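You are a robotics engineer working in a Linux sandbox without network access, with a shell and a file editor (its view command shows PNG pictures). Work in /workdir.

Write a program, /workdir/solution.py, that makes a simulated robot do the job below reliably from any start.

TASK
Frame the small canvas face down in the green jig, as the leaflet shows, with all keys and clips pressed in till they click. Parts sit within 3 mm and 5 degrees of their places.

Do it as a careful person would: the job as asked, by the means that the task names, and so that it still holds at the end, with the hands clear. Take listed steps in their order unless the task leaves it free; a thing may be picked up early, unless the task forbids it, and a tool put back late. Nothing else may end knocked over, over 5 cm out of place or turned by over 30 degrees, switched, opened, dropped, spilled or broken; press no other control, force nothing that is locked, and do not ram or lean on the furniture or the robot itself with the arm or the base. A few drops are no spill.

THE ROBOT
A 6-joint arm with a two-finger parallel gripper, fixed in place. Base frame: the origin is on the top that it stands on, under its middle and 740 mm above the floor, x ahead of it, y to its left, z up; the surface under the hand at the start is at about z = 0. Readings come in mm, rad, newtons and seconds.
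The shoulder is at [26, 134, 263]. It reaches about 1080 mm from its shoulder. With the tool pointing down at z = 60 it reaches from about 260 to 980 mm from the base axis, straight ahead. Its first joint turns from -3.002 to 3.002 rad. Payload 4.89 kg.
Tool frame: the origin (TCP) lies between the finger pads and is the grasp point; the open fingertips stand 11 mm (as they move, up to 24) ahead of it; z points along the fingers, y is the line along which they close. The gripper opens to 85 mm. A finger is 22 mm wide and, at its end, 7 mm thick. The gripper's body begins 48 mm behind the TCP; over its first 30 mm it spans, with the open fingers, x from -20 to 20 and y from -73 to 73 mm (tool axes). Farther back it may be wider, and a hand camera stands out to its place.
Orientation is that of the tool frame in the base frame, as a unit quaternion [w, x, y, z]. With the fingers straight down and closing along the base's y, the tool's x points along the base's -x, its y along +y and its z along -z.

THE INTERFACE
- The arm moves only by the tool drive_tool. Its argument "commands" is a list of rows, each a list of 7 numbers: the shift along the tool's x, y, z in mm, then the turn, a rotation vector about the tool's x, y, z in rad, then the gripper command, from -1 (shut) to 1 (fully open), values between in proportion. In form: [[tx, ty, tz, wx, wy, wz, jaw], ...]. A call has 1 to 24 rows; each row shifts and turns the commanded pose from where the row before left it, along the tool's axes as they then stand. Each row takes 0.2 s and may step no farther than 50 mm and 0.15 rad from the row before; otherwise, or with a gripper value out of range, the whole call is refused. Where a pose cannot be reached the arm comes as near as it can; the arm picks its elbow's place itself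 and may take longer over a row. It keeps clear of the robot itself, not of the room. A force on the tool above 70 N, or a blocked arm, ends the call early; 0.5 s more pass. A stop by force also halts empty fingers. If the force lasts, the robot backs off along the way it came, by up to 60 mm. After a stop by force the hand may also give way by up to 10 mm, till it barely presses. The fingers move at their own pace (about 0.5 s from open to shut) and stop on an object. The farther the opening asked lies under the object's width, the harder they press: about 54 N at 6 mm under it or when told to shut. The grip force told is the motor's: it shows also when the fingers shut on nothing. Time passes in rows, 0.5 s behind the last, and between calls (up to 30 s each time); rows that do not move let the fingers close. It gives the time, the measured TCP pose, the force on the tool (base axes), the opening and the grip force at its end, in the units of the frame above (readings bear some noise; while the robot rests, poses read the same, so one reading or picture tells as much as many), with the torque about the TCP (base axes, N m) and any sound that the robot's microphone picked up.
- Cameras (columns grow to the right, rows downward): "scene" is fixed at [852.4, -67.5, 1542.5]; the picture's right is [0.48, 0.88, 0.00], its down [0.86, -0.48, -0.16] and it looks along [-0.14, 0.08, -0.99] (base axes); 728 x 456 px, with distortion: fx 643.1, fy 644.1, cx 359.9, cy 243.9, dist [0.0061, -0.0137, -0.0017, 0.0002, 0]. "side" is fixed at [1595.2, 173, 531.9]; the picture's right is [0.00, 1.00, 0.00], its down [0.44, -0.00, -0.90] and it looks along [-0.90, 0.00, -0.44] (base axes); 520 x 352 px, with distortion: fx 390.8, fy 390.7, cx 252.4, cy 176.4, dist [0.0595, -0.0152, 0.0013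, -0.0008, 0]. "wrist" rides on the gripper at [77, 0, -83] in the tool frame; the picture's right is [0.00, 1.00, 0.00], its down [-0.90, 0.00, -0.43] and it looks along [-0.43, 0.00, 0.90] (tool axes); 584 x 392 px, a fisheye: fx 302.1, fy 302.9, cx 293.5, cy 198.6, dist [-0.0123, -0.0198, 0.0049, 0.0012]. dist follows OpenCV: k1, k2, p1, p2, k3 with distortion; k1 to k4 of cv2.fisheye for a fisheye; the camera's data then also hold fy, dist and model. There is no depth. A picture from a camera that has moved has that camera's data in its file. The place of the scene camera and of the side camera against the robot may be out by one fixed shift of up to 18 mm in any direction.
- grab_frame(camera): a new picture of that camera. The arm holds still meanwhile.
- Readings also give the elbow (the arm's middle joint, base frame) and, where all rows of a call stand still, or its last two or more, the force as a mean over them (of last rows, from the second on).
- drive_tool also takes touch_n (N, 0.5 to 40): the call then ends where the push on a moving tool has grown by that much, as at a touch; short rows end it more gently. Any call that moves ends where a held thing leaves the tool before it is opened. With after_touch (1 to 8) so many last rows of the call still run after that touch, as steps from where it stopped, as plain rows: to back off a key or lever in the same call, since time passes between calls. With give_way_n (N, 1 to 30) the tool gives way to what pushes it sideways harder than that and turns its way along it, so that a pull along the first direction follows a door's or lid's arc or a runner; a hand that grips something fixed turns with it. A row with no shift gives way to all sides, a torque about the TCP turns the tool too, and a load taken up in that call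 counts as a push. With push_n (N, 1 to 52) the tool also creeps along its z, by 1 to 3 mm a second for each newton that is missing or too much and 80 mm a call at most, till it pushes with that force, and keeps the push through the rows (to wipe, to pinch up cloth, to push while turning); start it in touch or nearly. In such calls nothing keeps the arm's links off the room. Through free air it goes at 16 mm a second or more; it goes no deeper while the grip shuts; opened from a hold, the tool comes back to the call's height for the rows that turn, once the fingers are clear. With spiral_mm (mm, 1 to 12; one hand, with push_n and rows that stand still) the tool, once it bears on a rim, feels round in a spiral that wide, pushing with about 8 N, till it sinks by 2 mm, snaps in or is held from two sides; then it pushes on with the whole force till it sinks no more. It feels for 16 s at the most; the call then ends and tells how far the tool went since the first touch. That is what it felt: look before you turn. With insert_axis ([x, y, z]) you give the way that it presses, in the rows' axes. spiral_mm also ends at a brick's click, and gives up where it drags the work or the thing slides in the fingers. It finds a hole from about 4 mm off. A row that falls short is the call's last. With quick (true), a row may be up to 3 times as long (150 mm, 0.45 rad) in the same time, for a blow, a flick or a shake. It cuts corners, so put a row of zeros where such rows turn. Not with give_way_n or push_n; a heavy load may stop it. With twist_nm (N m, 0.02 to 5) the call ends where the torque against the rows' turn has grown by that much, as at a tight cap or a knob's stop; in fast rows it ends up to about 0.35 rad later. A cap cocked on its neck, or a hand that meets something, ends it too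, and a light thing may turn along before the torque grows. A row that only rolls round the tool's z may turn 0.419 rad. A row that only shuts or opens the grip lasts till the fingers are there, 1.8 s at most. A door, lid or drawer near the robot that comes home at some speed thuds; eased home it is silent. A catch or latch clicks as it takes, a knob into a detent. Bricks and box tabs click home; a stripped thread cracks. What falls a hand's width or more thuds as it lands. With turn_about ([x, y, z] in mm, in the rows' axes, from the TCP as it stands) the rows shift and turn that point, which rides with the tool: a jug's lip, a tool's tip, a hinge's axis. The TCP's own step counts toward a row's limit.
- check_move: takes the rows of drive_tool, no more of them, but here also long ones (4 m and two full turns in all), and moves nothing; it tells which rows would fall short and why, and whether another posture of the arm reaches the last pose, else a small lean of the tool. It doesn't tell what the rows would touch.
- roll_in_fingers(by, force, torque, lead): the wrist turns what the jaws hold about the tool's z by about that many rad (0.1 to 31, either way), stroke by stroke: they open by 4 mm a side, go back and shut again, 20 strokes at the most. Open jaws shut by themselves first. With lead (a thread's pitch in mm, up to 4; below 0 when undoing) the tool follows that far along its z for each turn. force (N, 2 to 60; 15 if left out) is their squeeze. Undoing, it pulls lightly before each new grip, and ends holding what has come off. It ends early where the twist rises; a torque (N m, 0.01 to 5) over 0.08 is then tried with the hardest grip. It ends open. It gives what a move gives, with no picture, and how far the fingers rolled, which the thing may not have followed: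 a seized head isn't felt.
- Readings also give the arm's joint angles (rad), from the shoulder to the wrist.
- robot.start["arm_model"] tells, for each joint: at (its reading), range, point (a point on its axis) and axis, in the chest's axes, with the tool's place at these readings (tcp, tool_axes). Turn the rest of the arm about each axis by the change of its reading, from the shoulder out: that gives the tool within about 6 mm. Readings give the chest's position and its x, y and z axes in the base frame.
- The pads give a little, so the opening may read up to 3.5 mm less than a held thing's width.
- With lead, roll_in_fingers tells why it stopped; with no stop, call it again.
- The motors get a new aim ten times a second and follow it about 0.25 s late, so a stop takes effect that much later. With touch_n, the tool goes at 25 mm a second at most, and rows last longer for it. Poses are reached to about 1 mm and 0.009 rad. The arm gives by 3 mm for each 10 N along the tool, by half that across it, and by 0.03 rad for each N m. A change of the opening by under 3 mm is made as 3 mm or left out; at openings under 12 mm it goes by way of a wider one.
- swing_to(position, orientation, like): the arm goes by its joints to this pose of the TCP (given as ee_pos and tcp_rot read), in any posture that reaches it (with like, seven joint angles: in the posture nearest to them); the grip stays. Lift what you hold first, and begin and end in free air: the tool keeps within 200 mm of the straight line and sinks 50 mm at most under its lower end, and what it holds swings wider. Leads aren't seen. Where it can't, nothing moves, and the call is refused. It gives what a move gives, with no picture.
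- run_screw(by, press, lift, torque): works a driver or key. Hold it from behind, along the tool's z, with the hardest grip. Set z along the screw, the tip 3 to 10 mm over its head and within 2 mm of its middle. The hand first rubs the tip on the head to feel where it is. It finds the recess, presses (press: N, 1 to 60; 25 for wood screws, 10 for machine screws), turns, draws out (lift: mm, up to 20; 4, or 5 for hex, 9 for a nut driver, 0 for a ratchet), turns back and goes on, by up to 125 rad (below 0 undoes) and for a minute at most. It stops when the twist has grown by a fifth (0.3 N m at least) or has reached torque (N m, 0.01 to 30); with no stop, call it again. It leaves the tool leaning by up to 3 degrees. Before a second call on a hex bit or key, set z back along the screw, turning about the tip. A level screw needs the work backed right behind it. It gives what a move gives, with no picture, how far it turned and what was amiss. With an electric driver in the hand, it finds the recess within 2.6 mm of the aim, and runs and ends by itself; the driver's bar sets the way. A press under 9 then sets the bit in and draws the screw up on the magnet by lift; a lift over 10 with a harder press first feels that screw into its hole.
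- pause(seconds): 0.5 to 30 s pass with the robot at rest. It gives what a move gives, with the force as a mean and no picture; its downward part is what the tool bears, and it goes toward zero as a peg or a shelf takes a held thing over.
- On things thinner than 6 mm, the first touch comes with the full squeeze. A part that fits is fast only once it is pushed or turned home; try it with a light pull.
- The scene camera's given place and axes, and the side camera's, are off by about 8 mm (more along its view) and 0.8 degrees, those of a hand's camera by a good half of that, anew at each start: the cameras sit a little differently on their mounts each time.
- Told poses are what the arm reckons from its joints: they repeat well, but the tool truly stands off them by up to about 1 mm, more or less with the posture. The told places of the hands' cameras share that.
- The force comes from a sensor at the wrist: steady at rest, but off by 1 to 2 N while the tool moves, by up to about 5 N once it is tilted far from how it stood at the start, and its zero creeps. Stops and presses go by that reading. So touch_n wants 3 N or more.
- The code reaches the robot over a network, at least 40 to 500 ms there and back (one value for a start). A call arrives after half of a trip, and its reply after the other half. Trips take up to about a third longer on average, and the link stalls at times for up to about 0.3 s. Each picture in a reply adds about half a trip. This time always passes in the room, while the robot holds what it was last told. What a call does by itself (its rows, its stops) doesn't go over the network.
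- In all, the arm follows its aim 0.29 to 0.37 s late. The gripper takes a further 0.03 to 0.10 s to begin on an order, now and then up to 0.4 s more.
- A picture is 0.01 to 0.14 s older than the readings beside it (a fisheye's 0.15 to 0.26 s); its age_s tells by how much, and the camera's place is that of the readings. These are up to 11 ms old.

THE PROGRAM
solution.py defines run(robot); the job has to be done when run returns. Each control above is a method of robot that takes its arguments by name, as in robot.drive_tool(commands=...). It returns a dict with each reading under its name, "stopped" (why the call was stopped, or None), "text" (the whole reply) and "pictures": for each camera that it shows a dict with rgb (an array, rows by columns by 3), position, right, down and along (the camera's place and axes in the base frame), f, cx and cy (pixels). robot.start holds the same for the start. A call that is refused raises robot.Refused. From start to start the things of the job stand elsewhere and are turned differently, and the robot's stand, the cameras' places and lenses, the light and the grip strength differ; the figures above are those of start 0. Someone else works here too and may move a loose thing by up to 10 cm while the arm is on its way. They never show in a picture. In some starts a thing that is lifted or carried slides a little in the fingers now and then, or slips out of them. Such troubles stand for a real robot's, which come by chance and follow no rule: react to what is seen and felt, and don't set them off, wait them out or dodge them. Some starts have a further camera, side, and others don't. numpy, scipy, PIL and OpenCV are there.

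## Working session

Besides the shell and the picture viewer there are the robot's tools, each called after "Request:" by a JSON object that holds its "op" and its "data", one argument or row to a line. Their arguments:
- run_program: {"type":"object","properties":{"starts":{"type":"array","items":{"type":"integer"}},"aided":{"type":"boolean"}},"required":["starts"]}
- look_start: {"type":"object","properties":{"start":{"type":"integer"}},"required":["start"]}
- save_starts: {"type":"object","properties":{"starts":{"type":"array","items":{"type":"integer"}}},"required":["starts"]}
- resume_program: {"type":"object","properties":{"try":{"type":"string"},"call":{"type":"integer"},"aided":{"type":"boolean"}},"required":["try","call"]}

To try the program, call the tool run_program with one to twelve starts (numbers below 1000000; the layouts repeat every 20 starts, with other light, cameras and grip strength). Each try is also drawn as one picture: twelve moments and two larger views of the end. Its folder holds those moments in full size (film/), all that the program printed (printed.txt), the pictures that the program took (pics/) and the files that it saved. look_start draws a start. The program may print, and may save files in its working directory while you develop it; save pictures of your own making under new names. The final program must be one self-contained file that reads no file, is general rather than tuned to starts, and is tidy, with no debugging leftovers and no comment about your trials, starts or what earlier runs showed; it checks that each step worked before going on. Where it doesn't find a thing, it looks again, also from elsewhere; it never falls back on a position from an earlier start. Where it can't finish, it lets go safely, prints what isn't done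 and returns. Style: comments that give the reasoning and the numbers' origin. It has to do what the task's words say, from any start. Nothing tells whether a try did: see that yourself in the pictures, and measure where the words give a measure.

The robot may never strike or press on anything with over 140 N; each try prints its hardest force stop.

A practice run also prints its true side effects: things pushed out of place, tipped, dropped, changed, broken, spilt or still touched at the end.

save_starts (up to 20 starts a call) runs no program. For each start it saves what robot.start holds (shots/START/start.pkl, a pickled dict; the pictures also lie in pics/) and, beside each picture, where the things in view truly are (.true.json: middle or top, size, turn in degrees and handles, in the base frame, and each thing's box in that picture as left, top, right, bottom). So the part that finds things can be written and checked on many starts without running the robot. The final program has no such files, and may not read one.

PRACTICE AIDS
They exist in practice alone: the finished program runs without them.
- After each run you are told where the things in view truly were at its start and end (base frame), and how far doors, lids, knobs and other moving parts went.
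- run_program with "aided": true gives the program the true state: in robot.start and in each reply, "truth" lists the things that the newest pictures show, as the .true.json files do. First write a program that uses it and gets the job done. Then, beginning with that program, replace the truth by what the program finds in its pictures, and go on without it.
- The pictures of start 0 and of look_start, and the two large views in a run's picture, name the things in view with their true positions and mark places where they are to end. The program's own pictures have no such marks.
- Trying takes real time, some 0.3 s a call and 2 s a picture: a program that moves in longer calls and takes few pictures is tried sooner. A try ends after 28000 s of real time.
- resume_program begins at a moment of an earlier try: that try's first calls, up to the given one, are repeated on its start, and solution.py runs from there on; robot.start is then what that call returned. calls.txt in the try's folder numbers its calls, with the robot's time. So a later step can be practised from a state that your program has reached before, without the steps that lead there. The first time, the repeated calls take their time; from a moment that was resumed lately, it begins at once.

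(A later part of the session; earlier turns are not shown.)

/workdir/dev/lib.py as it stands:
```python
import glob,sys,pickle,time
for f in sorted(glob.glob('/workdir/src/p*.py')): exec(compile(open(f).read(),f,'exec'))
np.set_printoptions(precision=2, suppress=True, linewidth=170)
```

```bash
cd /workdir; cat src/p5*.py; cat dev/tr.sh dev/t2.sh dev/devlog.py dev/logs.py dev/resume.py
```

```text
# ----------------------------------------------------------------------------------------
# Finding things in pictures
# ----------------------------------------------------------------------------------------

class Kind:
    """A sort of thing: its look (an Outline or a Solid), the least distance between the middles
    of two of them, boxes (low, high) that fill it, and its look from close by if that differs."""

    def __init__(self, name, look, apart, *boxes, close_look=None):
        self.name, self.look, self.apart, self.boxes = name, look, apart, boxes
        self.close_look = close_look or look
        self.small = isinstance(look, Solid)
        self.middle = (np.min([low for low, _ in boxes], 0) + np.max([high for _, high in boxes], 0)) / 2


def moulding_kind(name, length):
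    half = length / 2
    return Kind(name, moulding_outline(length), 28, ((-half + 5, -17, 0), (half - 5, 0, MOULDING_HEIGHT)),
                ((-half + 22, 0, 0), (half - 22, 17, MOULDING_HEIGHT)),
                ((-half + 36, 17, 0), (half - 36, 17 + LIP_WIDTH, LIP_HEIGHT)),
                close_look=moulding_silhouette(length))


LONG, SHORT = moulding_kind("long moulding", FRAME_LENGTH), moulding_kind("short moulding", FRAME_WIDTH)
RACK = Kind("clip holder", HOLDER, 45, ((-105, -25, 0), (105, 25, 16)))
STRETCHER = [(-120, -92, -90, 90), (92, 120, -90, 90), (-92, 92, -90, -62), (-92, 92, 62, 90), (-11, 11, -62, 62)]
PICTURE = Kind("canvas", CANVAS, 150, ((-120, -90, 0), (120, 90, CLOTH_TOP)),
               *[((x0, y0, 0), (x1, y1, CANVAS_HEIGHT)) for x0, x1, y0, y1 in STRETCHER])
KEYS = Kind("key", KEY, 16, ((-10, -7.2, -8), (10, 7.2, 8)))
CLIPS = Kind("clip", CLIP, 16, ((-7, -7, 0), (27, 7, TAB_THICKNESS)), ((-7, -7, 0), (7, 7, KNOB_TOP)),
             ((-3, -3, -PIN_LENGTH), (3, 3, 0)))


class Thing:
    def __init__(self, kind, pose, match, view):
        self.kind, self.pose, self.match, self.view = kind, pose, match, view
        self.placed = False
        self.sure = False  # seen whole and from above
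        self.failures = 0
        self.best = match  # of all looks so far; splashes of paint stay under 0.85
        self.doubts = 0  # how often a close look has not borne it out

    @property
    def credit(self):
        return self.best - 0.1 * self.doubts

    def seen(self, pose, match):
        self.pose, self.match, self.best = pose, match, max(self.best, match)
        if match > 0.88:
            self.doubts = 0

    @property
    def point(self):
        return apply(self.pose, self.kind.middle)

    def boxes(self, pose=None):
        return [Box(self.pose if pose is None else pose, low, high) for low, high in self.kind.boxes]

    def points(self, pose=None):
        return np.vstack([box.points(8 if self.kind.small else 24) for box in self.boxes(pose)])


def on_bench(jig, points, margin=0.0):
    return np.all(np.abs(apply(inv(jig), points)[..., :2] - BENCH_MIDDLE) < BENCH_HALF - margin, -1)


def match_shape(chart, cell, face, angles, band):
    """For each cell of a chart: how well a face centred there fits at its best turn (mean
    inside less mean in a band round it), and that turn."""
    half = math.ceil((norm(face[:, :2], axis=1).max() + band) / cell) + 1
    padded = cv2.copyMakeBorder(chart, half, half, half, half, cv2.BORDER_CONSTANT, value=0)
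    best, turns = np.full(chart.shape, -np.inf, np.float32), np.zeros(chart.shape)
    for angle in angles:
        inside = np.zeros((2 * half + 1,) * 2, np.uint8)
        corners = apply(turn(z=angle), face)[:, :2] / cell + half
        cv2.fillPoly(inside, [(corners * 16).round().astype(np.int32)], 1, shift=4)
        gap = cv2.distanceTransform(1 - inside, cv2.DIST_L2, 3) * cell
        around = (gap > 0) & (gap <= band)
        score = cv2.matchTemplate(padded, np.float32(inside / inside.sum() - around / around.sum()), cv2.TM_CCORR)
        turns[score > best] = angle
        best = np.maximum(best, score)
    return best, turns


def peaks(score, window, least, count):
    top = (score >= cv2.dilate(score, np.ones((window, window), np.uint8))) & (score > least)
    return sorted(map(tuple, np.argwhere(top)), key=lambda cell: -score[cell])[:count]


def find_jig(views):
    """The green plate, 360 by 300. The ratio of green to red is used because a colour cast
    only shifts it as a whole. The blocks then give the exact pose."""
    grid = ground_grid(shift(*views[0].pose[:2, 3], PLATE_TOP), (1700, 1700), 8.0)
    total, count = np.zeros(grid.shape[:2], np.float32), 1e-3
    for view in views:
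        smooth = np.log(cv2.GaussianBlur(view.rgb, (0, 0), 1.5) + 8)
        green, shown = view.from_above(smooth[..., 1] - smooth[..., 0], grid)
        total, count = total + green * shown, count + shown
    green = total / count - np.median((total / count)[count > 0.5])
    chart = np.float32(((5 * green).clip(0, 1) - 0.4) * (count > 0.5))
    score, turns = match_shape(chart, 8.0, GREEN_FACE, np.radians(range(0, 180, 2)), 20)
    for cell in peaks(score, 21, 0.4, 3):
        pose, share, _ = fit_outline(JIG, level([*grid[cell][:2], 0], turns[cell]), views,
                                     (10, 10, 0, 0, 0, 0.05), (14, 10, 6, 4, 4), (3, 3, 3, 0.007, 0.007, 0.007))
        if share > 0.45:
            return pose
    return None


def find_leaflet(views, jig, guess=None):
    """The white board, standing beside one of the jig's long sides (or near a guess). Tried
    on a coarse grid of poses, then on finer ones, then fitted by its edges."""
    def ring(out):
        corners = rectangle(-BOARD_WIDTH / 2 - out, BOARD_WIDTH / 2 + out, -out, BOARD_LENGTH + out, 0)
        return np.vstack([np.linspace(a, b, 8, endpoint=False) for a, b in zip(corners, np.roll(corners, -1, 0))])

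    charts = []
    for view in views:
        white = cv2.morphologyEx(view.rgb.min(2), cv2.MORPH_CLOSE, np.ones((7, 7)))  # wipes the print
        charts.append((cv2.GaussianBlur(white, (0, 0), 1.5) / 40 - 3).clip(-0.5, 0.5) * view.usable)

    def best(poses, margin):
        points = apply(BOARD, np.vstack([ring(-margin), ring(-70), ring(margin)]))
        points = points @ poses[:, :3, :3].transpose(0, 2, 1) + poses[:, None, :3, 3]
        score = 0
        for view, chart in zip(views, charts):
            pixels = view.project(points).astype(np.float32)
            score = score + cv2.remap(chart, pixels, None, cv2.INTER_LINEAR) @ np.repeat([1, 0.5, -1], 32)
        return poses[score.argmax()]

    def around(pose, across, along, step, angle, count):
        spots = lattice(np.arange(-across, across + 1, step), np.arange(-along, along + 1, step), [0])
        return np.array([pose @ turn(z=k * angle) for k in range(-count, count + 1)])[:, None] + \
            np.array([shift(*pose[:3, :3] @ spot) - np.eye(4) for spot in spots])

    guesses = [jig @ turn(z=k * math.pi) @ shift(y=270) for k in (0, 1)] if guess is None else [guess]
    pose = best(np.concatenate([around(g, 240, 140, 20, rad(5), 6).reshape(-1, 4, 4) for g in guesses]), 22)
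    pose = best(around(pose, 28, 28, 4, rad(1), 7).reshape(-1, 4, 4), 7)
    board, share, _ = fit_outline(LEAFLET, pose @ BOARD, views, (5, 5, 5, 0.004, 0.02, 0.02), (6, 4, 3, 3))
    foot = board @ inv(BOARD)
    return level([*foot[:2, 3], 0], yaw_of(foot)), share


def shows_holes(view, outline, pose):
    """Whether a hole is dark where there should be one. It tells a long moulding from a short
    one when an end is hidden."""
    darkness = []
    for hole in outline.holes:
        pixels = view.project(apply(pose, hole.mean(0) + np.array([(0, 0, 0), (8, 0, 0), (-8, 0, 0)])))
        if view.shows(pixels).all():
            inside, *beside = map_coordinates(view.rgb[..., 0], pixels.T[::-1], order=1)
            darkness.append(inside / (min(beside) + 1))
    return not outline.holes or min(darkness, default=1) < 0.75


def find_large(view, bench, kinds, taken):
    """Mouldings, holder and canvas, by the shapes of their top faces. `taken` are the boxes of
    what is known to stand there for good; they count neither for nor against a shape."""
    centre = (apply(inv(bench), view.pose[:3, 3] + view.pose[2, 3] * view.pose[:3, 2]) * [1, 1, 0])
    grid = ground_grid(bench @ shift(*centre) @ shift(z=22), (840, 840), 3.0)
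    rgb, shown = view.from_above(cv2.GaussianBlur(view.rgb, (0, 0), 0.8), grid)
    known = np.zeros(view.usable.shape, np.uint8)
    for box in taken:
        cv2.fillConvexPoly(known, cv2.convexHull(view.project(box.points(40)).round().astype(np.int32)), 1)
    shown &= on_bench(bench, grid) & (view.from_above(known, grid)[0] == 0)
    # Wood is 2 to 3 times as bright as the bench, with at least 1.22 times as much red as blue.
    red, _, blue = np.moveaxis(rgb + 1, -1, 0)
    charts = {WOOD: (red / BENCH_GREY - 1.3).clip(0, 1) * (6 * (red / blue - 1.05)).clip(0, 1),
              WHITE: (1.5 * (blue / BENCH_GREY - 1.2)).clip(0, 1)}
    found = []
    for kind in kinds:
        chart = np.float32((charts[kind.look.mix] - 0.4) * shown)
        if chart.max() < 0.2:
            continue
        angles = np.radians(range(0, 360 if kind in (LONG, SHORT) else 180, 3))
        score, turns = match_shape(chart, 3.0, kind.look.faces[0], angles, 12)
        for cell in peaks(score, 9, 0.35, 6):
            pose = level([*grid[cell][:2], 0], turns[cell] + yaw_of(bench))
            for guess in [pose, pose @ turn(z=math.pi)][:1 + (kind in (LONG, SHORT))]:
                fitted, share, _ = fit_outline(kind.look, guess, [view], (6, 5, 0, 0, 0, 0.04), (9, 5, 3, 2))
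                tilted, more, _ = fit_outline(kind.look, fitted, [view], (4, 4, 10, 0.1, 0.1, 0.03), (9, 6, 4, 2, 2))
                if more > share + 0.12:  # it lies on something
                    fitted, share = tilted, more - 0.05
                in_view = view.shows(view.project(apply(fitted, kind.look.points))).mean() > 0.6
                if share > 0.68 and in_view and shows_holes(view, kind.look, fitted):
                    found.append(Thing(kind, fitted, share, view))
    kept = []
    for thing in sorted(found, key=lambda t: -t.match):
        # Only a moulding that lies across another can share its ground.
        if not any(box.gap(np.r_[thing.point[:2], other.pose[2, 3] + 2]) < 5
                   and (abs(thing.pose[:3, 0] @ other.pose[:3, 0]) > 0.97 or other.kind is PICTURE)
                   for other in kept for box in other.boxes()):
            kept.append(thing)
    return kept


def find_small(view, bench, kind, ground_at, ruled_out):
    """Keys or clips: spots of their colour, each then compared with drawings of the part."""
    height = view.pose[2, 3]
    middle = view.pose[:2, 3] + 0.5 * height * view.pose[:2, 2]
    grid = ground_grid(shift(*middle, 12), (1.8 * height + 80,) * 2, BAR_CELL)
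    chart, shown = view.from_above(view.channel(kind.look.mix), grid)
    # Cut off by the hand or the picture's edge, the end of a block looks like a small part.
    inner = shown & (cv2.erode(view.from_above(view.field, grid)[0], np.ones((19, 19))) > 0)
    inner &= on_bench(bench, grid)
    if not inner.any():
        return []
    chart[~shown] = np.percentile(chart[inner], 30)
    smooth = cv2.GaussianBlur(chart, (0, 0), 2.0)
    spots = smooth - backdrop(smooth)
    found = []
    for cell in peaks(np.float32(spots * inner), 13, 22 if kind is KEYS else 15, 14):
        ray, point = grid[cell] - view.pose[:3, 3], grid[cell]
        for _ in range(2):
            ground = ground_at(point)
            point = grid[cell] + ray * (ground + 11 - grid[cell][2]) / ray[2]
        if ruled_out(kind, point) or any(norm(thing.point - point) < 16 for thing in found):
            continue
        match, pose = search_solid(kind.look, np.r_[point[:2], ground], view, kind.look.attitudes)[0]
        # Splashes of paint have the size of these parts, but are duller or of another hue.
        red, green, blue = Patch(view, kind.look, apply(pose, kind.middle), 22).colour(pose) + 1
        if kind is KEYS:
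            match -= max(0, 140 - green) / 150 + 2 * max(0, abs(red / blue - 0.97) - 0.08)
        else:
            off_hue = abs(green - blue - 0.6 * (red - blue)) / max(red - blue, 50)
            match -= max(0, 110 - green) / 300 + 3 * max(0, off_hue - 0.05) + max(0, 0.25 - (red - blue) / green)
        if match > 0.52 and view.shows(view.project(apply(pose, kind.look.corners))).mean() > 0.55:
            found.append(Thing(kind, pose, match, view))
    return found


def knob_offset(view, top, across):
    """How far along the jaws' line a held clip's knob, bright between the dark pads, is seen
    from where it is reckoned to be."""
    offsets = np.arange(-2, 2.01, 0.1)
    probes = top + (offsets[:, None] + [-7.4, -6.2, 6.2, 7.4])[..., None] * across
    image = cv2.GaussianBlur(view.channel((1, 0, -0.5)), (0, 0), 0.7)
    return offsets[np.argmax([-1, 1, 1, -1] @ map_coordinates(image, view.project(probes).T[::-1], order=1))]


def find_tab(view, hole):
    """The pose of a clip standing in a hole, or None. Polished brass can be as pale as the wood,
    so this goes by the tab's three edges, not its colour. The hole's place may be 2 mm off,
    which alone would turn the tab by 5 degrees, so place and turn are sought together."""
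    image = cv2.GaussianBlur(view.rgb, (0, 0), 0.7)
    points = at_height([(x, y) for y in (-7, 7) for x in range(-5, 27)] + [(27, y) for y in np.linspace(-6, 6, 16)],
                       TAB_THICKNESS)
    across = 0.6 * np.repeat([Y, X], [64, 16], 0)

    def contrasts(poses):
        sides = np.stack([points - across, points + across])[:, None] @ poses[:, :3, :3].transpose(0, 2, 1)
        one, other = (cv2.remap(image, pixels, None, cv2.INTER_LINEAR)
                      for pixels in view.project(sides + poses[:, None, :3, 3]).astype(np.float32))
        return norm(one - other, axis=-1)

    pose = shift(*hole + UP)
    for pivot, angles, offsets in ((0, np.arange(0, 360, 2), np.linspace(-2, 2, 6)),
                                   (11, np.linspace(-4, 4, 33), np.linspace(-1, 1, 11))):
        turns = np.array([pose @ shift(pivot) @ turn(z=rad(angle)) @ shift(-pivot) for angle in angles])
        poses = (turns[:, None] @ np.array([shift(*offset) for offset in lattice(offsets, offsets)])).reshape(-1, 4, 4)
        pose = poses[np.sqrt(contrasts(poses)).mean(1).argmax()]
    # Nearly all of a tab's edge differs by over 20 grey levels, bare wood by under 5.
    return pose if np.percentile(contrasts(pose[None]), 20) > 10 else None


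#!/bin/bash
# tr.sh RUN FROMCALL TOCALL
grep -v "> check\|fit fit_freely\|as much as was asked\|fit find_leaflet" /workdir/runs/$1/trace.txt | awk -v a=$2 -v b=$3 '$1>=a && $1<=b' | sed -E 's/ +/ /g; s/ F \[.*\] w/ w/; s/; the commanded.*\[/ [/' | sed "s,^ ,," | cut -d" " -f1,3- | cut -c1-${4:-130}
#!/bin/bash
grep -v "> check\|fit fit_freely\|fit find_leaflet" /workdir/runs/$1/trace.txt | awk -v a=$2 -v b=$3 '$1>=a && $1<=b' | sed -E 's/ +/ /g; s/stopped in row ([0-9]+): the force on the tool changed by as much as was asked; th/TOUCH r\1/; s/^ //' | cut -d" " -f1,3- | cut -c1-${4:-150}


import pickle, time, inspect as _inspect, functools, builtins
np.set_printoptions(precision=2, suppress=True, linewidth=200)
_T = open('trace.txt', 'w'); _N = dict(pics=0, calls=0, t=0.0, depth=0)
def note(*a): builtins.print(f"{_N['calls']:4d} {_N['t']:6.0f} p{_N['pics']:<3d}" + ' ' * _N['depth'], *a, file=_T, flush=True)
def print(*a): note('PRINT', *a); builtins.print(f"[c{_N['calls']} p{_N['pics']}]", *a)
class _Robot:
    def __init__(s, r): s.r = r; s.start = r.start; s.Refused = r.Refused
    def __getattr__(s, name):
        def call(**k):
            o = getattr(s.r, name)(**k); _N['calls'] += 1; _N['t'] = o.get('time_s', _N['t'])
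            if name == 'drive_tool' and (o.get('stopped') or o.get('heard')):
                note('  >', o.get('heard') or '', (o.get('stopped') or '')[:75], np.array(o['ee_pos']), np.array(o['wrist_force']))
            if name == 'check_move' and 'short' in o['text']: note('  > check', o['text'][:150])
            return o
        return call
def snap(self):
    self.arm.rest(1)
    o = self.robot.grab_frame(camera="wrist"); pic = o["pictures"]["wrist"]
    view = View(pic, self.mount, self.gain); view.hide_hand(self.arm.pose, self.arm.width)
    view.truth = self.truth = o.get('truth'); view.index = _N['pics']; _N['pics'] += 1
    with open('log.pkl', 'ab') as f:
        pickle.dump(dict(pic=pic, tool=self.arm.pose, width=self.arm.width, mount=self.mount, balance=self.gain, truth=view.truth, jig=self.jig, leaflet=self.leaflet,
            by='<'.join(s.function for s in _inspect.stack(0)[1:9] if s.function != 'traced'), held=self.held and (self.held.kind.name, self.grasp), call=_N['calls'],
            frame=getattr(self, 'frame', None), home=self.leaflet_home, things=[(t.kind.name, t.pose, t.placed, t.match) for t in self.things]), f)
    return view
Workplace.snap = snap
def _d(self, x):
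    if isinstance(x, Thing): return f"<{x.kind.name} {apply(inv(self.jig), x.point).round()} m{x.match:.2f} f{x.failures}>"
    if isinstance(x, Seat): return f"<seat {x.kind.name} {x.pose[:2, 3].round()}>"
    if isinstance(x, Grasp): return f"<g o{x.opening} w{x.worth:.2f}>"
    if isinstance(x, np.ndarray) and x.shape == (4, 4): return f"{apply(inv(self.jig), x[:3, 3]).round(1)}/{math.degrees(yaw_of(inv(self.jig) @ x)):.1f}"
    if isinstance(x, (bool, float, np.bool_, str)): return str(x)[:6]
    if isinstance(x, tuple): return ' '.join(_d(self, y) for y in x)
    return ''
def trace(name):
    f = getattr(Framer, name)
    def traced(self, *a, **k):
        note(name, *[_d(self, x) for x in a]); _N['depth'] += 1
        try: r = f(self, *a, **k)
        finally: _N['depth'] -= 1
        if name in ('lay_moulding', 'sink', 'close_on', 'press'): note(' =', _d(self, r), _d(self, self.held_pose) if self.held else '', 'F', self.arm.force, 'M', self.arm.moment, 'w', self.arm.width)
        return r
    setattr(Framer, name, traced)
for _n in 'fill take close_on set_down set_aside make_way shift_leaflet slide_leaflet recover lay_moulding sink press turn_clip search_near drag'.split():
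    if hasattr(Framer, _n): trace(_n)
_fo, _fs, _th, _ch = fit_outline, fit_solid, find_tab, Handler.bring
def _diff(a, b): d = inv(a) @ b; return np.r_[d[:3, 3], np.degrees(turn_between(np.eye(4), d))].round(1)
def fit_outline(o, pose, *a, **k):
    r = _fo(o, pose, *a, **k); by = _inspect.stack(0)[1].function
    if by not in ('find_large', 'find_jig'): note(' fit', by, f"{r[1]:.2f}", _diff(pose, r[0]))
    return r
def fit_solid(o, pose, *a, **k):
    r = _fs(o, pose, *a, **k); by = _inspect.stack(0)[1].function
    if by not in ('search_solid', '<listcomp>'): note(' fit', by, f"{r[1]:.2f}", _diff(pose, r[0]))
    return r
def find_tab(view, hole):
    r = _th(view, hole); note(' tab', r is not None and f"{math.degrees(yaw_of(r)):.1f} {r[:2, 3] - hole[:2]}", [(t['centre'], t['yaw'] + 90, t['tilt']) for t in view.truth or [] if t['name'] == 'canvas clip' and norm(t['centre'] - hole) < 30]); return r
def bring(self, pose):
    _ch(self, pose); p = apply(self.held_pose, self.held.kind.middle)
    if 'truth' not in self.robot.start: return
    if self.held.kind.small: return
    for t in self.truth or []:
        if norm(t['centre'] - p) < 20: note(' held: truth - est', (t['centre'] - p).round(1), 'yaw', t['yaw'], round(math.degrees(yaw_of(self.held_pose)), 1), 'tilt', t['tilt'])
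Handler.bring = bring
_run = run
def run(robot):
    t = time.time(); c = time.process_time(); _run(_Robot(robot)); print(f"robot {_N['t']:.0f} s, real {time.time() - t:.0f} s, cpu {time.process_time() - c:.0f} s")
exec(open('/workdir/dev/lib.py').read())
import os
def load(run):
    L=[]
    with open(f'/workdir/runs/{run}/log.pkl','rb') as f:
        while True:
            try: L.append(pickle.load(f))
            except EOFError: break
    if run[:3]<'033':
        w=CAST.get(run,[np.array([1.05,1,.95])]*3)[2]
        for e in L: e['balance']=np.ravel(e['balance'])[-2:][0]*w[1]/w
    return L
CAST=pickle.load(open('/workdir/dev/cast.pkl','rb'))
def mkview(e,last=None):
    last=last or e
    v=View(e['pic'],last['mount'],last['balance']); v.hide_hand(e['tool'],e['width']); v.truth=e['truth']; v.e=e; return v
def bgr(v): return v.rgb.clip(0,255).astype(np.uint8)[...,::-1].copy()
def dots(im,v,P,c):
    for p in v.project(np.asarray(P)): cv2.circle(im,tuple(int(x) for x in p.round()),0,c,1)
def sheet(ims,cols,name='a',scale=1):
    ims=list(ims)
    while len(ims)%cols: ims.append(np.zeros_like(ims[0]))
    m=np.vstack([np.hstack(ims[k:k+cols]) for k in range(0,len(ims),cols)])
    cv2.imwrite(f'/workdir/view/{name}.jpg',cv2.resize(m,None,fx=scale,fy=scale,interpolation=cv2.INTER_AREA if scale<1 else cv2.INTER_CUBIC),[1,90])
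def label(im,t): cv2.putText(im,str(t),(5,20),0,0.6,(0,255,255),2); return im
if __name__=='__main__' and len(sys.argv)>1 and sys.argv[0].endswith('logs.py'):
    L=load(sys.argv[1]); idx=eval(sys.argv[2]) if len(sys.argv)>2 else range(len(L))
    sheet([label(bgr(mkview(L[i])),f"{i} {L[i]['by'][:40]}") for i in idx],int(sys.argv[3]) if len(sys.argv)>3 else 4,scale=float(sys.argv[4]) if len(sys.argv)>4 else .7)

def restore(robot, run, call):
    L = []
    with open(f'/workdir/runs/{run}/log.pkl', 'rb') as fh:
        while True:
            try: L.append(pickle.load(fh))
            except EOFError: break
    e = [x for x in L if x['call'] <= call][-1]
    f = Framer(_Robot(robot)); KIND = {k.name: k for k in COUNT}
    f.jig, f.leaflet, f.mount, f.gain, f.frame, f.leaflet_home, f.doubt = e['jig'], e['leaflet'], e['mount'], e['balance'], e['frame'], e['home'], 4.0
    for name, pose, placed, match in e['things']:
        t = Thing(KIND[name], pose, match, None); t.placed = placed; f.things.append(t)
        if placed:
            seat = min((s for s in f.seats if s.kind is t.kind), key=lambda s: distance(f.jig @ s.pose, pose)); seat.part, seat.done = t, True
    if e['held']:
        f.arm.opening = 0.0; f.grasp = e['held'][1]; f.held_width = f.arm.width; f.release = 26
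        f.held = Thing(KIND[e['held'][0]], np.eye(4), 1, None); f.held.pose = f.source = f.held_pose
    return f
```

```bash
cd /workdir; dev/t2.sh 038_start50 180 400 190; echo; dev/t2.sh 038_start50 700 840 190
```

```text
181 p28 = [-481.4 -33.4 0. ]/-85.7 F [0.26 0.17 1.34] M [-0.01 0.01 0.01] w 33.9
181 p28 lay_moulding [138. 0. 12.]/90.0
186 p29 fit bring 0.87 [-0.4 1. 0.9 0.1 -0.1 -0.1]
186 p29 held: truth - est [0.3 0.1 0.2] yaw 135.0 134.7 tilt 0
197 p29 = True [139.1 -0.3 11.9]/89.8 F [-0.5 0.5 -0.7] M [-0.06 -0.06 0.02] w 33.9
204 p30 fit check_frame 0.88 [ 0.6 -0.2 0. 0. 0. 0.1]
204 p30 fit check_frame 0.81 [-1. -0.1 0. 0. 0. -0. ]
204 p30 fit check_frame 0.74 [ 0.1 0.9 0. 0. 0. -0. ]
204 p30 fill <seat short moulding [-138. -0.]>
208 p31 take <short moulding [-393. -6. 12.] m0.87 f0> <g o46 w0.94>
214 p32 fit take 1.00 [-0.1 -0.4 0. 0. 0. -0.1]
214 p32 close_on <short moulding [-393. -6. 12.] m0.87 f0> <g o46 w0.94>
221 p32 = [-389.4 -6.1 0. ]/87.6 F [-0.38 0.3 0.52] M [-0.02 -0.04 0. ] w 33.9
221 p32 lay_moulding [-138. 0. 12.]/-90.0
226 p33 fit bring 0.92 [ 1.3 -0.8 1.3 0. -0.1 -0. ]
226 p33 held: truth - est [ 0.2 -0.7 0.2] yaw -45.0 -45.0 tilt 0
236 p33 = False [-137.5 0.2 16.4]/-90.0 F [ 0.5 5.8 11.7] M [-0.26 -0.18 0.03] w 33.9
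237 p33 lay_moulding [-138. 0. 12.]/-90.0
241 p34 fit bring 0.87 [ 1.6 -0.9 1.3 0. -2. -0.2]
241 p34 held: truth - est [ 1.3 -0.8 0.1] yaw -45.0 -45.1 tilt 2
251 p34 > TOUCH r4 [461.5 49.7 52. ] [ 0.6 -0.2 2. ]
251 p34 = False [-137.6 1. 16.6]/-90.2 F [ 0.6 -0.2 2. ] M [0.19 0.22 0.05] w 33.9
252 p34 PRINT trying again: a short moulding did not go into its place
252 p34 recover a shor
253 p34 set_down [-240. -60. 0.]/89.9
258 p35 fit bring 0.98 [ 2. 0.1 0.9 -0. -2.6 0. ]
258 p35 held: truth - est [-1.5 1.5 0.6] yaw 135.0 135.0 tilt 3
264 p35 > TOUCH r7 [435.7 -69.4 35.1] [0. 0.2 1.4]
266 p35 fill <seat short moulding [-138. -0.]>
271 p36 take <short moulding [-244. -58. 12.] m0.90 f0.5> <g o46 w1.22>
276 p37 fit take 1.00 [-0.4 -0.4 0. 0. 0. -0.1]
276 p37 close_on <short moulding [-244. -58. 12.] m0.90 f0.5> <g o46 w1.22>
283 p37 = [-240.5 -58.2 0. ]/89.9 F [-0.34 0.18 0.12] M [0.21 0.05 0.02] w 33.9
283 p37 lay_moulding [-138. 0. 12.]/-90.0
288 p38 fit bring 0.88 [ 1.2 -0.4 0.4 0.1 -0. 0.2]
288 p38 held: truth - est [ 0.4 -0.2 0.1] yaw -45.0 -44.9 tilt 0
298 p38 = False [-137.6 0.5 16.5]/-89.9 F [-1.5 5.9 11. ] M [-0.13 -0.1 0.06] w 33.9
299 p38 lay_moulding [-138. 0. 12.]/-90.0
303 p39 fit bring 0.89 [ 1.7 -0.7 0.3 0. -2.7 -0.3]
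303 p39 held: truth - est [ 0.9 -0.7 -0.7] yaw -46.0 -45.7 tilt 3
313 p39 = False [-137.6 0.3 17.6]/-90.1 F [-3.7 6.3 14.1] M [-0.27 -0.01 -0.04] w 33.9
314 p39 PRINT trying again: a short moulding did not go into its place
314 p39 recover a shor
315 p39 set_down [-240. -60. 0.]/89.5
320 p40 fit bring 0.93 [ 1.7 -0.1 0.9 -0.1 -2.2 -0. ]
320 p40 held: truth - est [-0.7 1.3 0.2] yaw 134.0 134.3 tilt 2
326 p40 > TOUCH r7 [433. -66.7 32.1] [ 0.4 0.2 -0.4]
328 p40 fill <seat short moulding [-138. -0.]>
333 p41 take <short moulding [-245. -59. 12.] m0.93 f1.0> <g o46 w1.22>
338 p42 fit take 1.00 [-0.1 -0.7 0. 0. 0. -0.1]
338 p42 close_on <short moulding [-244. -59. 12.] m0.93 f1.0> <g o46 w1.22>
350 p42 = [-240.1 -58.7 0. ]/89.4 F [-0.13 0.1 0.55] M [0.01 0. 0.02] w 33.9
350 p42 lay_moulding [-138. 0. 12.]/-90.0
355 p43 fit bring 0.87 [ 1.3 -0.6 1.1 0.1 0.1 0.2]
355 p43 held: truth - est [ 0.4 -0.1 0.8] yaw -45.0 -44.7 tilt 0
365 p43 = False [-137.7 0.3 16.4]/-89.9 F [-0.7 5.8 11.9] M [-0.16 -0.08 0.12] w 33.9
366 p43 lay_moulding [-138. 0. 12.]/-90.0
370 p44 fit bring 0.89 [ 1.1 -0.7 0.9 0. -2. -0.2]
370 p44 held: truth - est [0.9 0. 0.2] yaw -45.0 -45.2 tilt 2
380 p44 = False [-137.8 0.1 16.3]/-90.2 F [-1.6 6.7 10.3] M [-0.23 -0.16 0.03] w 33.9
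381 p44 PRINT trying again: a short moulding did not go into its place
381 p44 recover a shor
382 p44 set_down [-240. -60. 0.]/89.8
387 p45 fit bring 0.94 [ 1. 0.7 1.3 -0. -2. -0.1]
387 p45 held: truth - est [-0.6 0.4 0.3] yaw 135.0 135.2 tilt 2
395 p45 fill <seat short moulding [-138. -0.]>
400 p46 take <short moulding [-244. -59. 12.] m0.96 f1.5> <g o46 w1.22>

709 p69 > TOUCH r4 [465.1 46. 49.9] [0.3 1.2 0.3]
709 p69 = False [-137.8 0. 16.2]/-90.1 F [0.3 1.2 0.3] M [-0.09 0.04 -0.22] w 33.9
710 p69 PRINT trying again: a short moulding did not go into its place
710 p69 recover a shor
711 p69 set_down [-240. -60. 0.]/89.9
716 p70 fit bring 0.93 [ 1.3 0.5 1.7 0. -1.5 0. ]
716 p70 held: truth - est [-0.6 1.1 0.9] yaw 135.0 135.1 tilt 2
724 p70 fill <seat short moulding [-138. -0.]>
729 p71 take <short moulding [-244. -60. 12.] m0.97 f4.0> <g o46 w1.22>
734 p72 fit take 0.99 [ 0. -0.5 0. 0. 0. -0. ]
734 p72 close_on <short moulding [-244. -60. 12.] m0.97 f4.0> <g o46 w1.22>
746 p72 = [-240.2 -59.9 0. ]/89.6 F [-0.35 0.13 0.45] M [ 0.05 -0.02 0. ] w 33.9
746 p72 lay_moulding [-138. 0. 12.]/-90.0
751 p73 fit bring 0.90 [ 0.9 -0.6 1.1 0.1 -0. 0.2]
751 p73 held: truth - est [0.7 0.4 0.4] yaw -45.0 -44.9 tilt 0
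760 p73 = False [-137.8 -0.2 16.5]/-89.9 F [-1.8 6.5 11.1] M [-0.21 -0.11 0.05] w 33.9
761 p73 lay_moulding [-138. 0. 12.]/-90.0
765 p74 fit bring 0.90 [ 1.5 -0.5 0.9 0. -1.9 -0.2]
765 p74 held: truth - est [ 0.5 -0.2 0.8] yaw -45.0 -45.2 tilt 2
775 p74 = False [-137.7 0. 17. ]/-90.0 F [-3.9 6.1 12.5] M [-0.21 -0.11 -0.09] w 33.9
776 p74 PRINT trying again: a short moulding did not go into its place
776 p74 recover a shor
777 p74 set_down [-240. -60. 0.]/90.1
782 p75 fit bring 0.94 [ 1.5 0.8 1.5 -0.1 -2.5 -0.2]
782 p75 held: truth - est [-1.3 0.7 1.4] yaw 135.0 135.1 tilt 2
788 p75 > TOUCH r6 [432.5 -66.5 32.7] [-0.1 0.4 -1.6]
790 p75 fill <seat short moulding [-138. -0.]>
795 p76 take <short moulding [-245. -59. 12.] m0.96 f4.5> <g o46 w1.22>
800 p77 fit take 1.00 [ 0. -0.4 0. 0. 0. -0. ]
800 p77 close_on <short moulding [-244. -59. 12.] m0.96 f4.5> <g o46 w1.22>
808 p77 = [-241.1 -58.8 0. ]/90.0 F [-0.45 0.58 0.19] M [0.06 0.16 0. ] w 33.9
808 p77 lay_moulding [-138. 0. 12.]/-90.0
813 p78 fit bring 0.91 [ 0.8 -0.6 0.8 0.1 0.1 0.2]
813 p78 held: truth - est [ 0.3 -0.1 -0. ] yaw -45.0 -45.2 tilt 0
824 p78 = True [-138. 0.2 12.9]/-90.0 F [ 2.5 1.7 -0.6] M [ 0.12 -0.1 -0.07] w 33.9
831 p79 fit check_frame 0.78 [-0.1 -0.5 0. 0. 0. -0.1]
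831 p79 fit check_frame 0.74 [ 0.4 -0.4 0. 0. 0. 0. ]
831 p79 fit check_frame 0.75 [-0.1 0.4 0. 0. 0. 0.1]
831 p79 fit check_frame 0.79 [ 0.7 -0.8 0. 0. 0. 0.1]
831 p79 fit check_frame 0.85 [-0.6 0. 0. 0. 0. -0. ]
831 p79 fill <seat key [138. 108.]>
835 p80 take <key [215. -85. 8.] m1.00 f0> <g o32 w0.95>
```

```bash
cd /workdir; dev/t2.sh 038_start44 780 1210 170
```

```text
787 p77 > snap [673.6 35.5 71.2] [-8. 0.9 26.8]
788 p77 = True -0.799 F [ 0.7 0.4 -1. ] M [-0.09 0.14 0. ] w 0.0
788 p77 fill <seat clip [136. -0.]>
792 p78 take <clip [455. 301. 7.] m0.95 f0> <g o26 w0.77>
797 p79 fit take 0.94 [-0.6 0. -0.9 0. 0.9 -0. ]
797 p79 fit take 0.91 [ 0.3 0. 0.5 -0. -1.8 0. ]
797 p79 close_on <clip [455. 300. 7.] m0.95 f0> <g o26 w0.77>
803 p79 = [458.3 291. 7. ]/103.3 F [ 2.34 0.44 -0.32] M [-0.03 0.35 0.09] w 13.9
805 p79 > stopped in row 9: the held thing left the tool; the commanded pose is now t [696.9 472.8 75.4] [-0.8 0.9 0.3]
805 p79 PRINT trying again: stopped in row 9: the held thing left the tool; the commanded pose is now the measured one
805 p79 recover stoppe
806 p79 search_near 
811 p80 fill <seat clip [136. -0.]>
815 p81 take <clip [344. 234. 8.] m0.94 f0> <g o26 w1.05>
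820 p82 fit take 0.62 [-1. -0.1 -0.4 -0.5 0. 1.2]
820 p82 fit take 0.77 [ 0.7 0.1 0.3 0.4 -0. -1. ]
820 p82 close_on <clip [344. 234. 8.] m0.94 f0> <g o26 w1.05>
831 p82 PRINT trying again: the jaws did not close on a clip as they should
831 p82 recover the ja
831 p82 fill <seat clip [136. -0.]>
835 p83 take <clip [211. -93. 7.] m0.96 f0> <g o26 w0.77>
840 p84 fit take 0.95 [-0. 0. -0.9 0. 0.9 -0. ]
840 p84 fit take 0.92 [ 0. 0. 0.5 0. -1.5 0. ]
840 p84 close_on <clip [210. -93. 7.] m0.96 f0> <g o26 w0.77>
848 p84 = [207.8 -83.1 7. ]/-80.0 F [-1. -0.55 1.43] M [-0.01 -0.05 0.03] w 13.9
853 p85 fit stand_clip 1.00 [ 0.9 -0.1 0. 0. 0. -0. ]
853 p85 sink [135.8 0.3 37. ]/134.9 13.0 1.5 
859 p85 > TOUCH r7 [694. 227.1 65.8] [-2.6 1.3 3.3]
860 p85 > TOUCH r7 [693.9 227.2 65.7] [-2.3 1.1 3.1]
861 p85 > stopped in row 3: it sank and bears again, or is held from two sides; the c [692.9 225.8 56.4] [-2.4 1.2 4.6]
861 p85 = True [134.1 -0.1 37.3]/134.9 F [-3.19 1.26 8.79] M [ 0.12 -0.05 0.34] w 13.9
867 p86 tab -177.8 [-0.79 -0.38] [([683.0, 205.0, 38.0], 183.0, 0)]
867 p86 turn_clip <clip [129. 6. 38.] m0.95 f0> [135.9 -0.4 37. ]/179.9
870 p86 close_on <clip [129. 6. 38.] m0.95 f0> <g o26 w1.27>
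882 p86 = [135.8 -0.8 37. ]/137.3 F [ 0.36 0.38 -0.19] M [-0.06 0.09 0.02] w 13.9
889 p87 tab -135.2 [-0.56 -1.73] [([687.0, 198.0, 38.0], 224.0, 0)]
889 p87 press 
899 p87 > snap [695.4 204.7 71.3] [-10.3 -1.3 33.9]
900 p87 = True -0.700 F [ 0.6 0.9 -0.9] M [-0.13 0.13 0.01] w 0.0
900 p87 fill <seat clip [-136. -0.]>
908 p89 fit size_up 0.59 [ 0. 0.1 0. -0.2 0. 0.5]
908 p89 take <clip [345. 233. 11.] m0.94 f1> <g o26 w1.13>
913 p90 fit take 0.83 [-0.3 0.5 -0. -0. 0. 0.9]
913 p90 fit take 0.87 [ 0.2 -0.2 0. 0. -0. -0.5]
913 p90 close_on <clip [345. 233. 11.] m0.94 f1> <g o26 w1.13>
919 p90 = [351. 225. 12.2]/126.9 F [1.05 0.16 0.26] M [-0.04 0.23 0.03] w 13.9
919 p90 set_down [386.1 292.1 12.2]/127.3
937 p92 fit size_up 0.96 [ 0.5 0. 0. 0. 0. -0. ]
937 p92 take <clip [380. 299. 11.] m0.99 f1> <g o26 w1.23>
941 p93 fit take 0.96 [-0.4 0. 0. 0. -0. 0.3]
941 p93 fit take 0.98 [-0. -0. 0. -0. 0. -0.1]
941 p93 close_on <clip [381. 299. 11.] m0.99 f1> <g o26 w1.23>
950 p93 = [386.9 290.9 12. ]/127.2 F [1.15 0.34 0.09] M [-0.05 0.2 0.03] w 13.9
950 p93 set_down [346.1 252.1 12. ]/127.4
968 p95 fit size_up 0.96 [ 0.2 -0.1 0. 0. 0. -0.1]
968 p95 take <clip [340. 261. 11.] m0.99 f1> <g o26 w1.23>
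972 p96 fit take 0.94 [-0.7 -0.3 0. 0. -0. 0.5]
972 p96 fit take 0.96 [ 0.3 0.2 0. 0. 0. -0.2]
972 p96 close_on <clip [340. 261. 11.] m0.99 f1> <g o26 w1.23>
980 p96 = [346.1 252.4 12. ]/127.6 F [1.21 0.48 0.08] M [-0.11 0.21 0.01] w 13.9
980 p96 set_down [386.1 292.1 12. ]/127.9
997 p98 fit size_up 0.95 [ 0.3 0. 0. 0. 0. -0.1]
997 p98 take <clip [380. 300. 11.] m0.99 f1> <g o26 w1.23>
1001 p99 fit take 0.96 [-0.5 -0.1 0. 0. -0. 0.6]
1001 p99 fit take 0.98 [ 0.1 0. 0. -0. 0. -0.2]
1001 p99 close_on <clip [380. 300. 11.] m0.99 f1> <g o26 w1.23>
1010 p99 = [386.4 292.1 12. ]/128.3 F [ 0.98 0.54 -0.11] M [-0.06 0.19 0.02] w 13.9
1010 p99 set_down [346.2 252.2 12. ]/128.3
1024 p101 fit size_up 0.96 [ 0.3 0. 0. 0. 0. -0. ]
1024 p101 take <clip [340. 261. 11.] m1.00 f1> <g o26 w1.23>
1028 p102 fit take 0.96 [-0.6 -0. 0. 0. -0. 0.2]
1028 p102 fit take 0.98 [ 0.2 -0. 0. 0. 0. -0.1]
1028 p102 close_on <clip [340. 260. 11.] m1.00 f1> <g o26 w1.23>
1035 p102 = [346.1 252.5 12. ]/128.3 F [1.05 0.4 0.27] M [-0.05 0.2 0.03] w 13.9
1035 p102 set_down [386.2 292.2 12. ]/128.4
1045 p102 PRINT trying again: no clip could be taken as it is needed
1045 p102 recover no cli
1045 p102 fill <seat clip [-136. -0.]>
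1053 p104 fit size_up 0.95 [ 0.2 0.2 0. 0. 0. -0. ]
1053 p104 take <clip [380. 300. 11.] m0.99 f1> <g o26 w1.23>
1057 p105 fit take 0.97 [-0.5 0.1 0. 0. 0. -0. ]
1057 p105 fit take 0.98 [ 0.1 -0.1 0. -0. -0. 0.1]
1057 p105 close_on <clip [380. 300. 11.] m0.99 f1> <g o26 w1.23>
1061 p105 = [386.2 291.9 12. ]/128.3 F [1.2 0.78 0.3 ] M [-0.15 0.23 0.02] w 13.9
1061 p105 set_down [346.2 252.1 12. ]/128.1
1079 p107 fit size_up 0.96 [ 0.2 -0. 0. 0. 0. -0.1]
1079 p107 take <clip [340. 260. 11.] m0.99 f1> <g o26 w1.23>
1083 p108 fit take 0.96 [-0.5 0.2 0. 0. 0. -0.2]
1083 p108 fit take 0.98 [ 0.1 -0.1 0. 0. -0. 0.2]
1083 p108 close_on <clip [340. 260. 11.] m0.99 f1> <g o26 w1.23>
1095 p108 = [345.6 252.1 12. ]/127.7 F [ 1.26 0.45 -0.11] M [-0.1 0.24 0.03] w 13.9
1095 p108 set_down [386.1 292.1 12. ]/127.7
1113 p110 fit size_up 0.96 [ 0.3 0. 0. -0. 0. -0.1]
1113 p110 take <clip [379. 300. 11.] m0.99 f1> <g o26 w1.23>
1117 p111 fit take 0.96 [-0.2 -0. 0. 0. -0. 0.4]
1117 p111 fit take 0.98 [-0. -0. 0. 0. 0. -0.2]
1117 p111 close_on <clip [379. 300. 11.] m0.99 f1> <g o26 w1.23>
1126 p111 = [385.1 291.7 12. ]/127.3 F [1.21 0.84 0.19] M [-0.15 0.19 0.02] w 13.9
1126 p111 set_down [346.1 252.1 12. ]/127.6
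1144 p113 fit size_up 0.96 [ 0.3 -0. 0. 0. 0. -0.1]
1144 p113 take <clip [340. 260. 11.] m0.99 f1> <g o26 w1.23>
1148 p114 fit take 0.95 [-0.6 0.1 0. 0. -0. 0.2]
1148 p114 fit take 0.97 [ 0.2 -0.1 0. 0. -0. 0. ]
1148 p114 close_on <clip [340. 259. 11.] m0.99 f1> <g o26 w1.23>
1157 p114 = [346.3 251.5 12. ]/127.5 F [0.86 0.45 0.13] M [-0.08 0.16 0.03] w 13.9
1157 p114 set_down [386.1 292.1 12. ]/127.7
1175 p116 fit size_up 0.94 [ 0.4 0.2 0. 0. -0. 0. ]
1175 p116 take <clip [380. 300. 11.] m0.99 f1> <g o26 w1.23>
1179 p117 fit take 0.97 [-0.4 0.1 0. 0. -0. 0.1]
1179 p117 fit take 0.97 [ 0.1 -0.2 0. 0. -0. 0. ]
1179 p117 close_on <clip [380. 299. 11.] m0.99 f1> <g o26 w1.23>
1188 p117 = [385.5 291.2 12. ]/127.9 F [1. 0.69 0.39] M [-0.12 0.18 0.02] w 13.9
1188 p117 set_down [346.2 252.1 12. ]/128.1
1198 p117 PRINT trying again: no clip could be taken as it is needed
1198 p117 recover no cli
1198 p117 fill <seat clip [-136. -0.]>
1206 p119 fit size_up 0.96 [ 0.3 -0. 0. 0. 0. -0.2]
1206 p119 take <clip [339. 261. 11.] m1.00 f1> <g o26 w1.23>
1210 p120 fit take 0.96 [-0.4 -0.1 0. 0. 0. -0.1]
1210 p120 fit take 0.98 [ 0. 0.1 0. 0. -0. 0. ]
1210 p120 close_on <clip [340. 261. 11.] m1.00 f1> <g o26 w1.23>
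```

```bash
cd /workdir; dev/t2.sh 038_start57 85 240 170; echo ...; grep -n "snap\|press\| = \(True\|False\) -\?[0-9]" runs/038_start57/trace.txt | cut -c1-150 | head -40; dev/t2.sh 038_start57 755 800 190
```

```text
85 p19 fit take 1.00 [0.9 0.1 0. 0. 0. 0. ]
85 p19 close_on <long moulding [-310. 121. 12.] m0.85 f0> <g o46 w0.81>
97 p19 = [-313.2 120.5 0. ]/-89.0 F [ 0.62 -0.7 0.52] M [-0.17 -0.17 -0.05] w 34.0
97 p19 lay_moulding [ 0. 108. 12.]/180.0
99 p19 > stopped in row 21: the held thing left the tool; the commanded pose is now [503.1 165.9 80. ] [-0.6 0.2 -0.4]
99 p19 PRINT trying again: stopped in row 21: the held thing left the tool; the commanded pose is now the measured one
99 p19 recover stoppe
100 p19 search_near 
105 p20 fill <seat long moulding [ 0. 108.]>
109 p21 take <long moulding [-225. 56. 12.] m0.96 f0> <g o46 w1.11>
114 p22 fit take 1.00 [-0.9 0.5 0. 0. 0. -0.1]
114 p22 close_on <long moulding [-225. 55. 12.] m0.96 f0> <g o46 w1.11>
126 p22 = [-221.8 54.4 0. ]/83.4 F [ 0.03 -0.31 0.83] M [-0.26 -0.31 -0.03] w 34.0
126 p22 lay_moulding [ 0. 108. 12.]/180.0
130 p23 fit bring 1.00 [ 1.1 -0. 0.6 0. -0.2 -0. ]
130 p23 held: truth - est [ 0.5 -0.9 0.2] yaw -135.0 -135.2 tilt 4
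136 p23 > TOUCH r5 [523.7 187.4 68.4] [0.7 0.5 0.2]
136 p23 = False [ 5.8 105.8 35.7]/179.9 F [0.7 0.5 0.2] M [-0.17 0.21 -0.01] w 34.0
137 p23 lay_moulding [ 0. 108. 12.]/180.0
141 p24 fit bring 1.00 [ 2. 0.3 0.9 0. -3.6 -0. ]
141 p24 held: truth - est [-0. -1.7 0.9] yaw -135.0 -135.2 tilt 0
147 p24 > TOUCH r4 [521.1 185.6 70.7] [-0.4 -0.4 -2.1]
147 p24 = False [ 4.9 106.4 38.2]/-180.0 F [-0.4 -0.4 -2.1] M [ 0.07 -0.07 -0.02] w 34.0
148 p24 PRINT trying again: a long moulding did not go into its place
148 p24 recover a long
149 p24 set_down [-240. 0. 0.]/90.0
153 p25 fit bring 0.99 [ 2.7 0.7 1. 0. -3.5 0. ]
153 p25 held: truth - est [ 1.2 -1.1 0.1] yaw 135.0 135.2 tilt 3
159 p25 > TOUCH r7 [424.9 -57.1 31.9] [ 0.4 -0.7 -1.5]
161 p25 fill <seat long moulding [ 0. 108.]>
166 p26 take <long moulding [-244. 0. 12.] m0.95 f0.5> <g o46 w1.22>
171 p27 fit take 1.00 [-0.3 0.3 0. 0. 0. -0. ]
171 p27 close_on <long moulding [-244. 0. 12.] m0.95 f0.5> <g o46 w1.22>
176 p27 = [-240.1 0.1 0. ]/89.9 F [-0.07 -0.23 0.59] M [-0.18 -0.13 -0.02] w 34.0
176 p27 lay_moulding [ 0. 108. 12.]/180.0
180 p28 fit bring 1.00 [ 1.6 0.1 0.1 0. -0.4 -0.1]
180 p28 held: truth - est [ 0.8 -0.8 -0.5] yaw -135.0 -135.1 tilt 3
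185 p28 > TOUCH r4 [522.5 187. 68.4] [-0.6 -0.1 2. ]
185 p28 = False [ 4.6 106.3 35.9]/179.9 F [-0.6 -0.1 2. ] M [-0.27 0.36 -0.07] w 34.0
186 p28 lay_moulding [ 0. 108. 12.]/180.0
190 p29 fit bring 1.00 [ 2.4 -0.1 0.6 0. -3.8 0. ]
190 p29 held: truth - est [ 0. -1. -0.5] yaw -135.0 -135.1 tilt 0
194 p29 > TOUCH r4 [522. 185.6 68.2] [0.2 0.6 0.1]
194 p29 = False [ 5.5 105.8 36. ]/179.9 F [0.2 0.6 0.1] M [-0.16 0.13 -0.04] w 34.0
195 p29 PRINT trying again: a long moulding did not go into its place
195 p29 recover a long
196 p29 set_down [-240. 0. 0.]/89.9
200 p30 fit bring 0.97 [ 3.3 0.3 0.6 0. -4. 0. ]
200 p30 held: truth - est [ 1. -0.3 -0.1] yaw 135.0 135.0 tilt 4
206 p30 > TOUCH r7 [424.7 -57.4 32.5] [ 0. 0.3 -1.4]
208 p30 fill <seat long moulding [ 0. 108.]>
229 p35 take <long moulding [ -0. 101. 25.] m0.74 f0> <g o46 w1.20>
234 p36 fit take 1.00 [-0.4 -0.1 -0. 0. 0. -0. ]
234 p36 close_on <long moulding [ 0. 101. 25.] m0.74 f0> <g o46 w1.20>
...
124: 456    767 p56   press 
125: 467    783 p56      > snap  [617.9 284.4  58.7] [-1.1 -0.5 12.3]
126: 468    784 p56    = True -1.299  F [ 0.6 -0.9 -0.4] M [ 0.12  0.11 -0.02] w 0.0
136: 501    836 p59   press 
137: 512    851 p59      > snap  [575.5 -63.5  59.1] [-3.   1.2 13.7]
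138: 513    853 p59    = True -0.899  F [ 0.2 -0.4 -0.4] M [ 0.04  0.04 -0.02] w 0.0
160: 590    992 p67   press 
161: 601   1007 p67      > snap  [769.6 131.8  58.8] [-4.6 -1.  12.9]
162: 602   1009 p67    = True -1.200  F [ 0.4  0.  -0.3] M [ 0.    0.07 -0.02] w 0.0
186: 683   1160 p75   press 
187: 694   1176 p75      > snap  [422.5  89.4  59.3] [-2.5  0.2 12.9]
188: 695   1177 p75    = True -0.700  F [ 0.1 -0.3 -0.7] M [ 0.02  0.04 -0.03] w 0.0
272: 870   1474 p94   press 
273: 878   1487 p94      > snap  [522.2 185.3  70.9] [-6.8 -1.3 26.4]
274: 879   1489 p94    = True -1.099  F [ 0.4 -0.5 -1.3] M [ 0.06  0.06 -0.01] w 0.0
296: 961   1619 p101  press 
297: 973   1637 p101     > snap  [672.3  36.1  70.6] [-1.5  0.7 17.3]
298: 974   1639 p101   = True -1.400  F [ 0.7  0.8 -1.5] M [-0.13  0.11 -0.02] w 0.0
319:1065   1780 p108  press 
320:1080   1803 p108     > snap  [693.2 206.7  70.5] [-11.5  -0.8  40.8]
321:1081   1805 p108   = True -1.5  F [-0.1 -0.4 -1. ] M [ 0.05  0.   -0.02] w 0.0
343:1169   1942 p115  press 
344:1183   1963 p115     > snap  [500.5  13.8  70.8] [-5.5  1.5 32.5]
345:1184   1965 p115   = True -1.200  F [ 0.5  0.  -0.8] M [ 0.    0.07 -0.03] w 0.0
755 p82 = [253.9 59.8 7. ]/99.4 F [ 0.29 -0.29 -0.49] M [0.01 0.06 0. ] w 13.7
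760 p83 fit stand_clip 1.00 [-0.5 -0.6 0. 0. 0. -0. ]
760 p83 sink [ 0. 104.8 37. ]/-30.0 13.0 1.5 
766 p83 > TOUCH r6 [527.6 165.5 66.2] [ 0.4 0.2 -1. ]
767 p83 > TOUCH r5 [527.7 165.3 66.1] [ 0. -0.3 -0.7]
768 p83 > stopped in row 3: the held thing left the tool; the commanded pose is now t [528.4 164.1 65.5] [ 0.1 -0.6 -1.5]
768 p83 PRINT trying again: a clip has slipped in the fingers
768 p83 recover a clip
769 p83 search_near 
774 p84 fill <seat clip [ 0. 106.]>
782 p86 fit size_up 0.80 [ 0.1 0. 0.1 -0. 0.3 -0. ]
782 p86 take <clip [ 23. 108. 43.] m0.86 f0> <g o26 w0.57>
785 p86 > pop [539.5 237.7 87.5] [ 0.3 0. -0.9]
785 p86 PRINT trying again: the arm fell short
785 p86 recover the ar
785 p86 fill <seat clip [ 0. 106.]>
794 p88 fit size_up 0.85 [ 0.2 0. 0.1 0. 0.3 -0. ]
794 p88 take <clip [ 24. 108. 43.] m0.85 f0> <g o26 w0.57>
799 p89 fit take 0.93 [ 0.1 0. 0.8 0. 1.3 -0. ]
799 p89 fit take 0.88 [-0.1 0. -0.5 0. -0.5 0. ]
799 p89 close_on <clip [ 24. 109. 43.] m0.85 f0> <g o26 w0.57>
```

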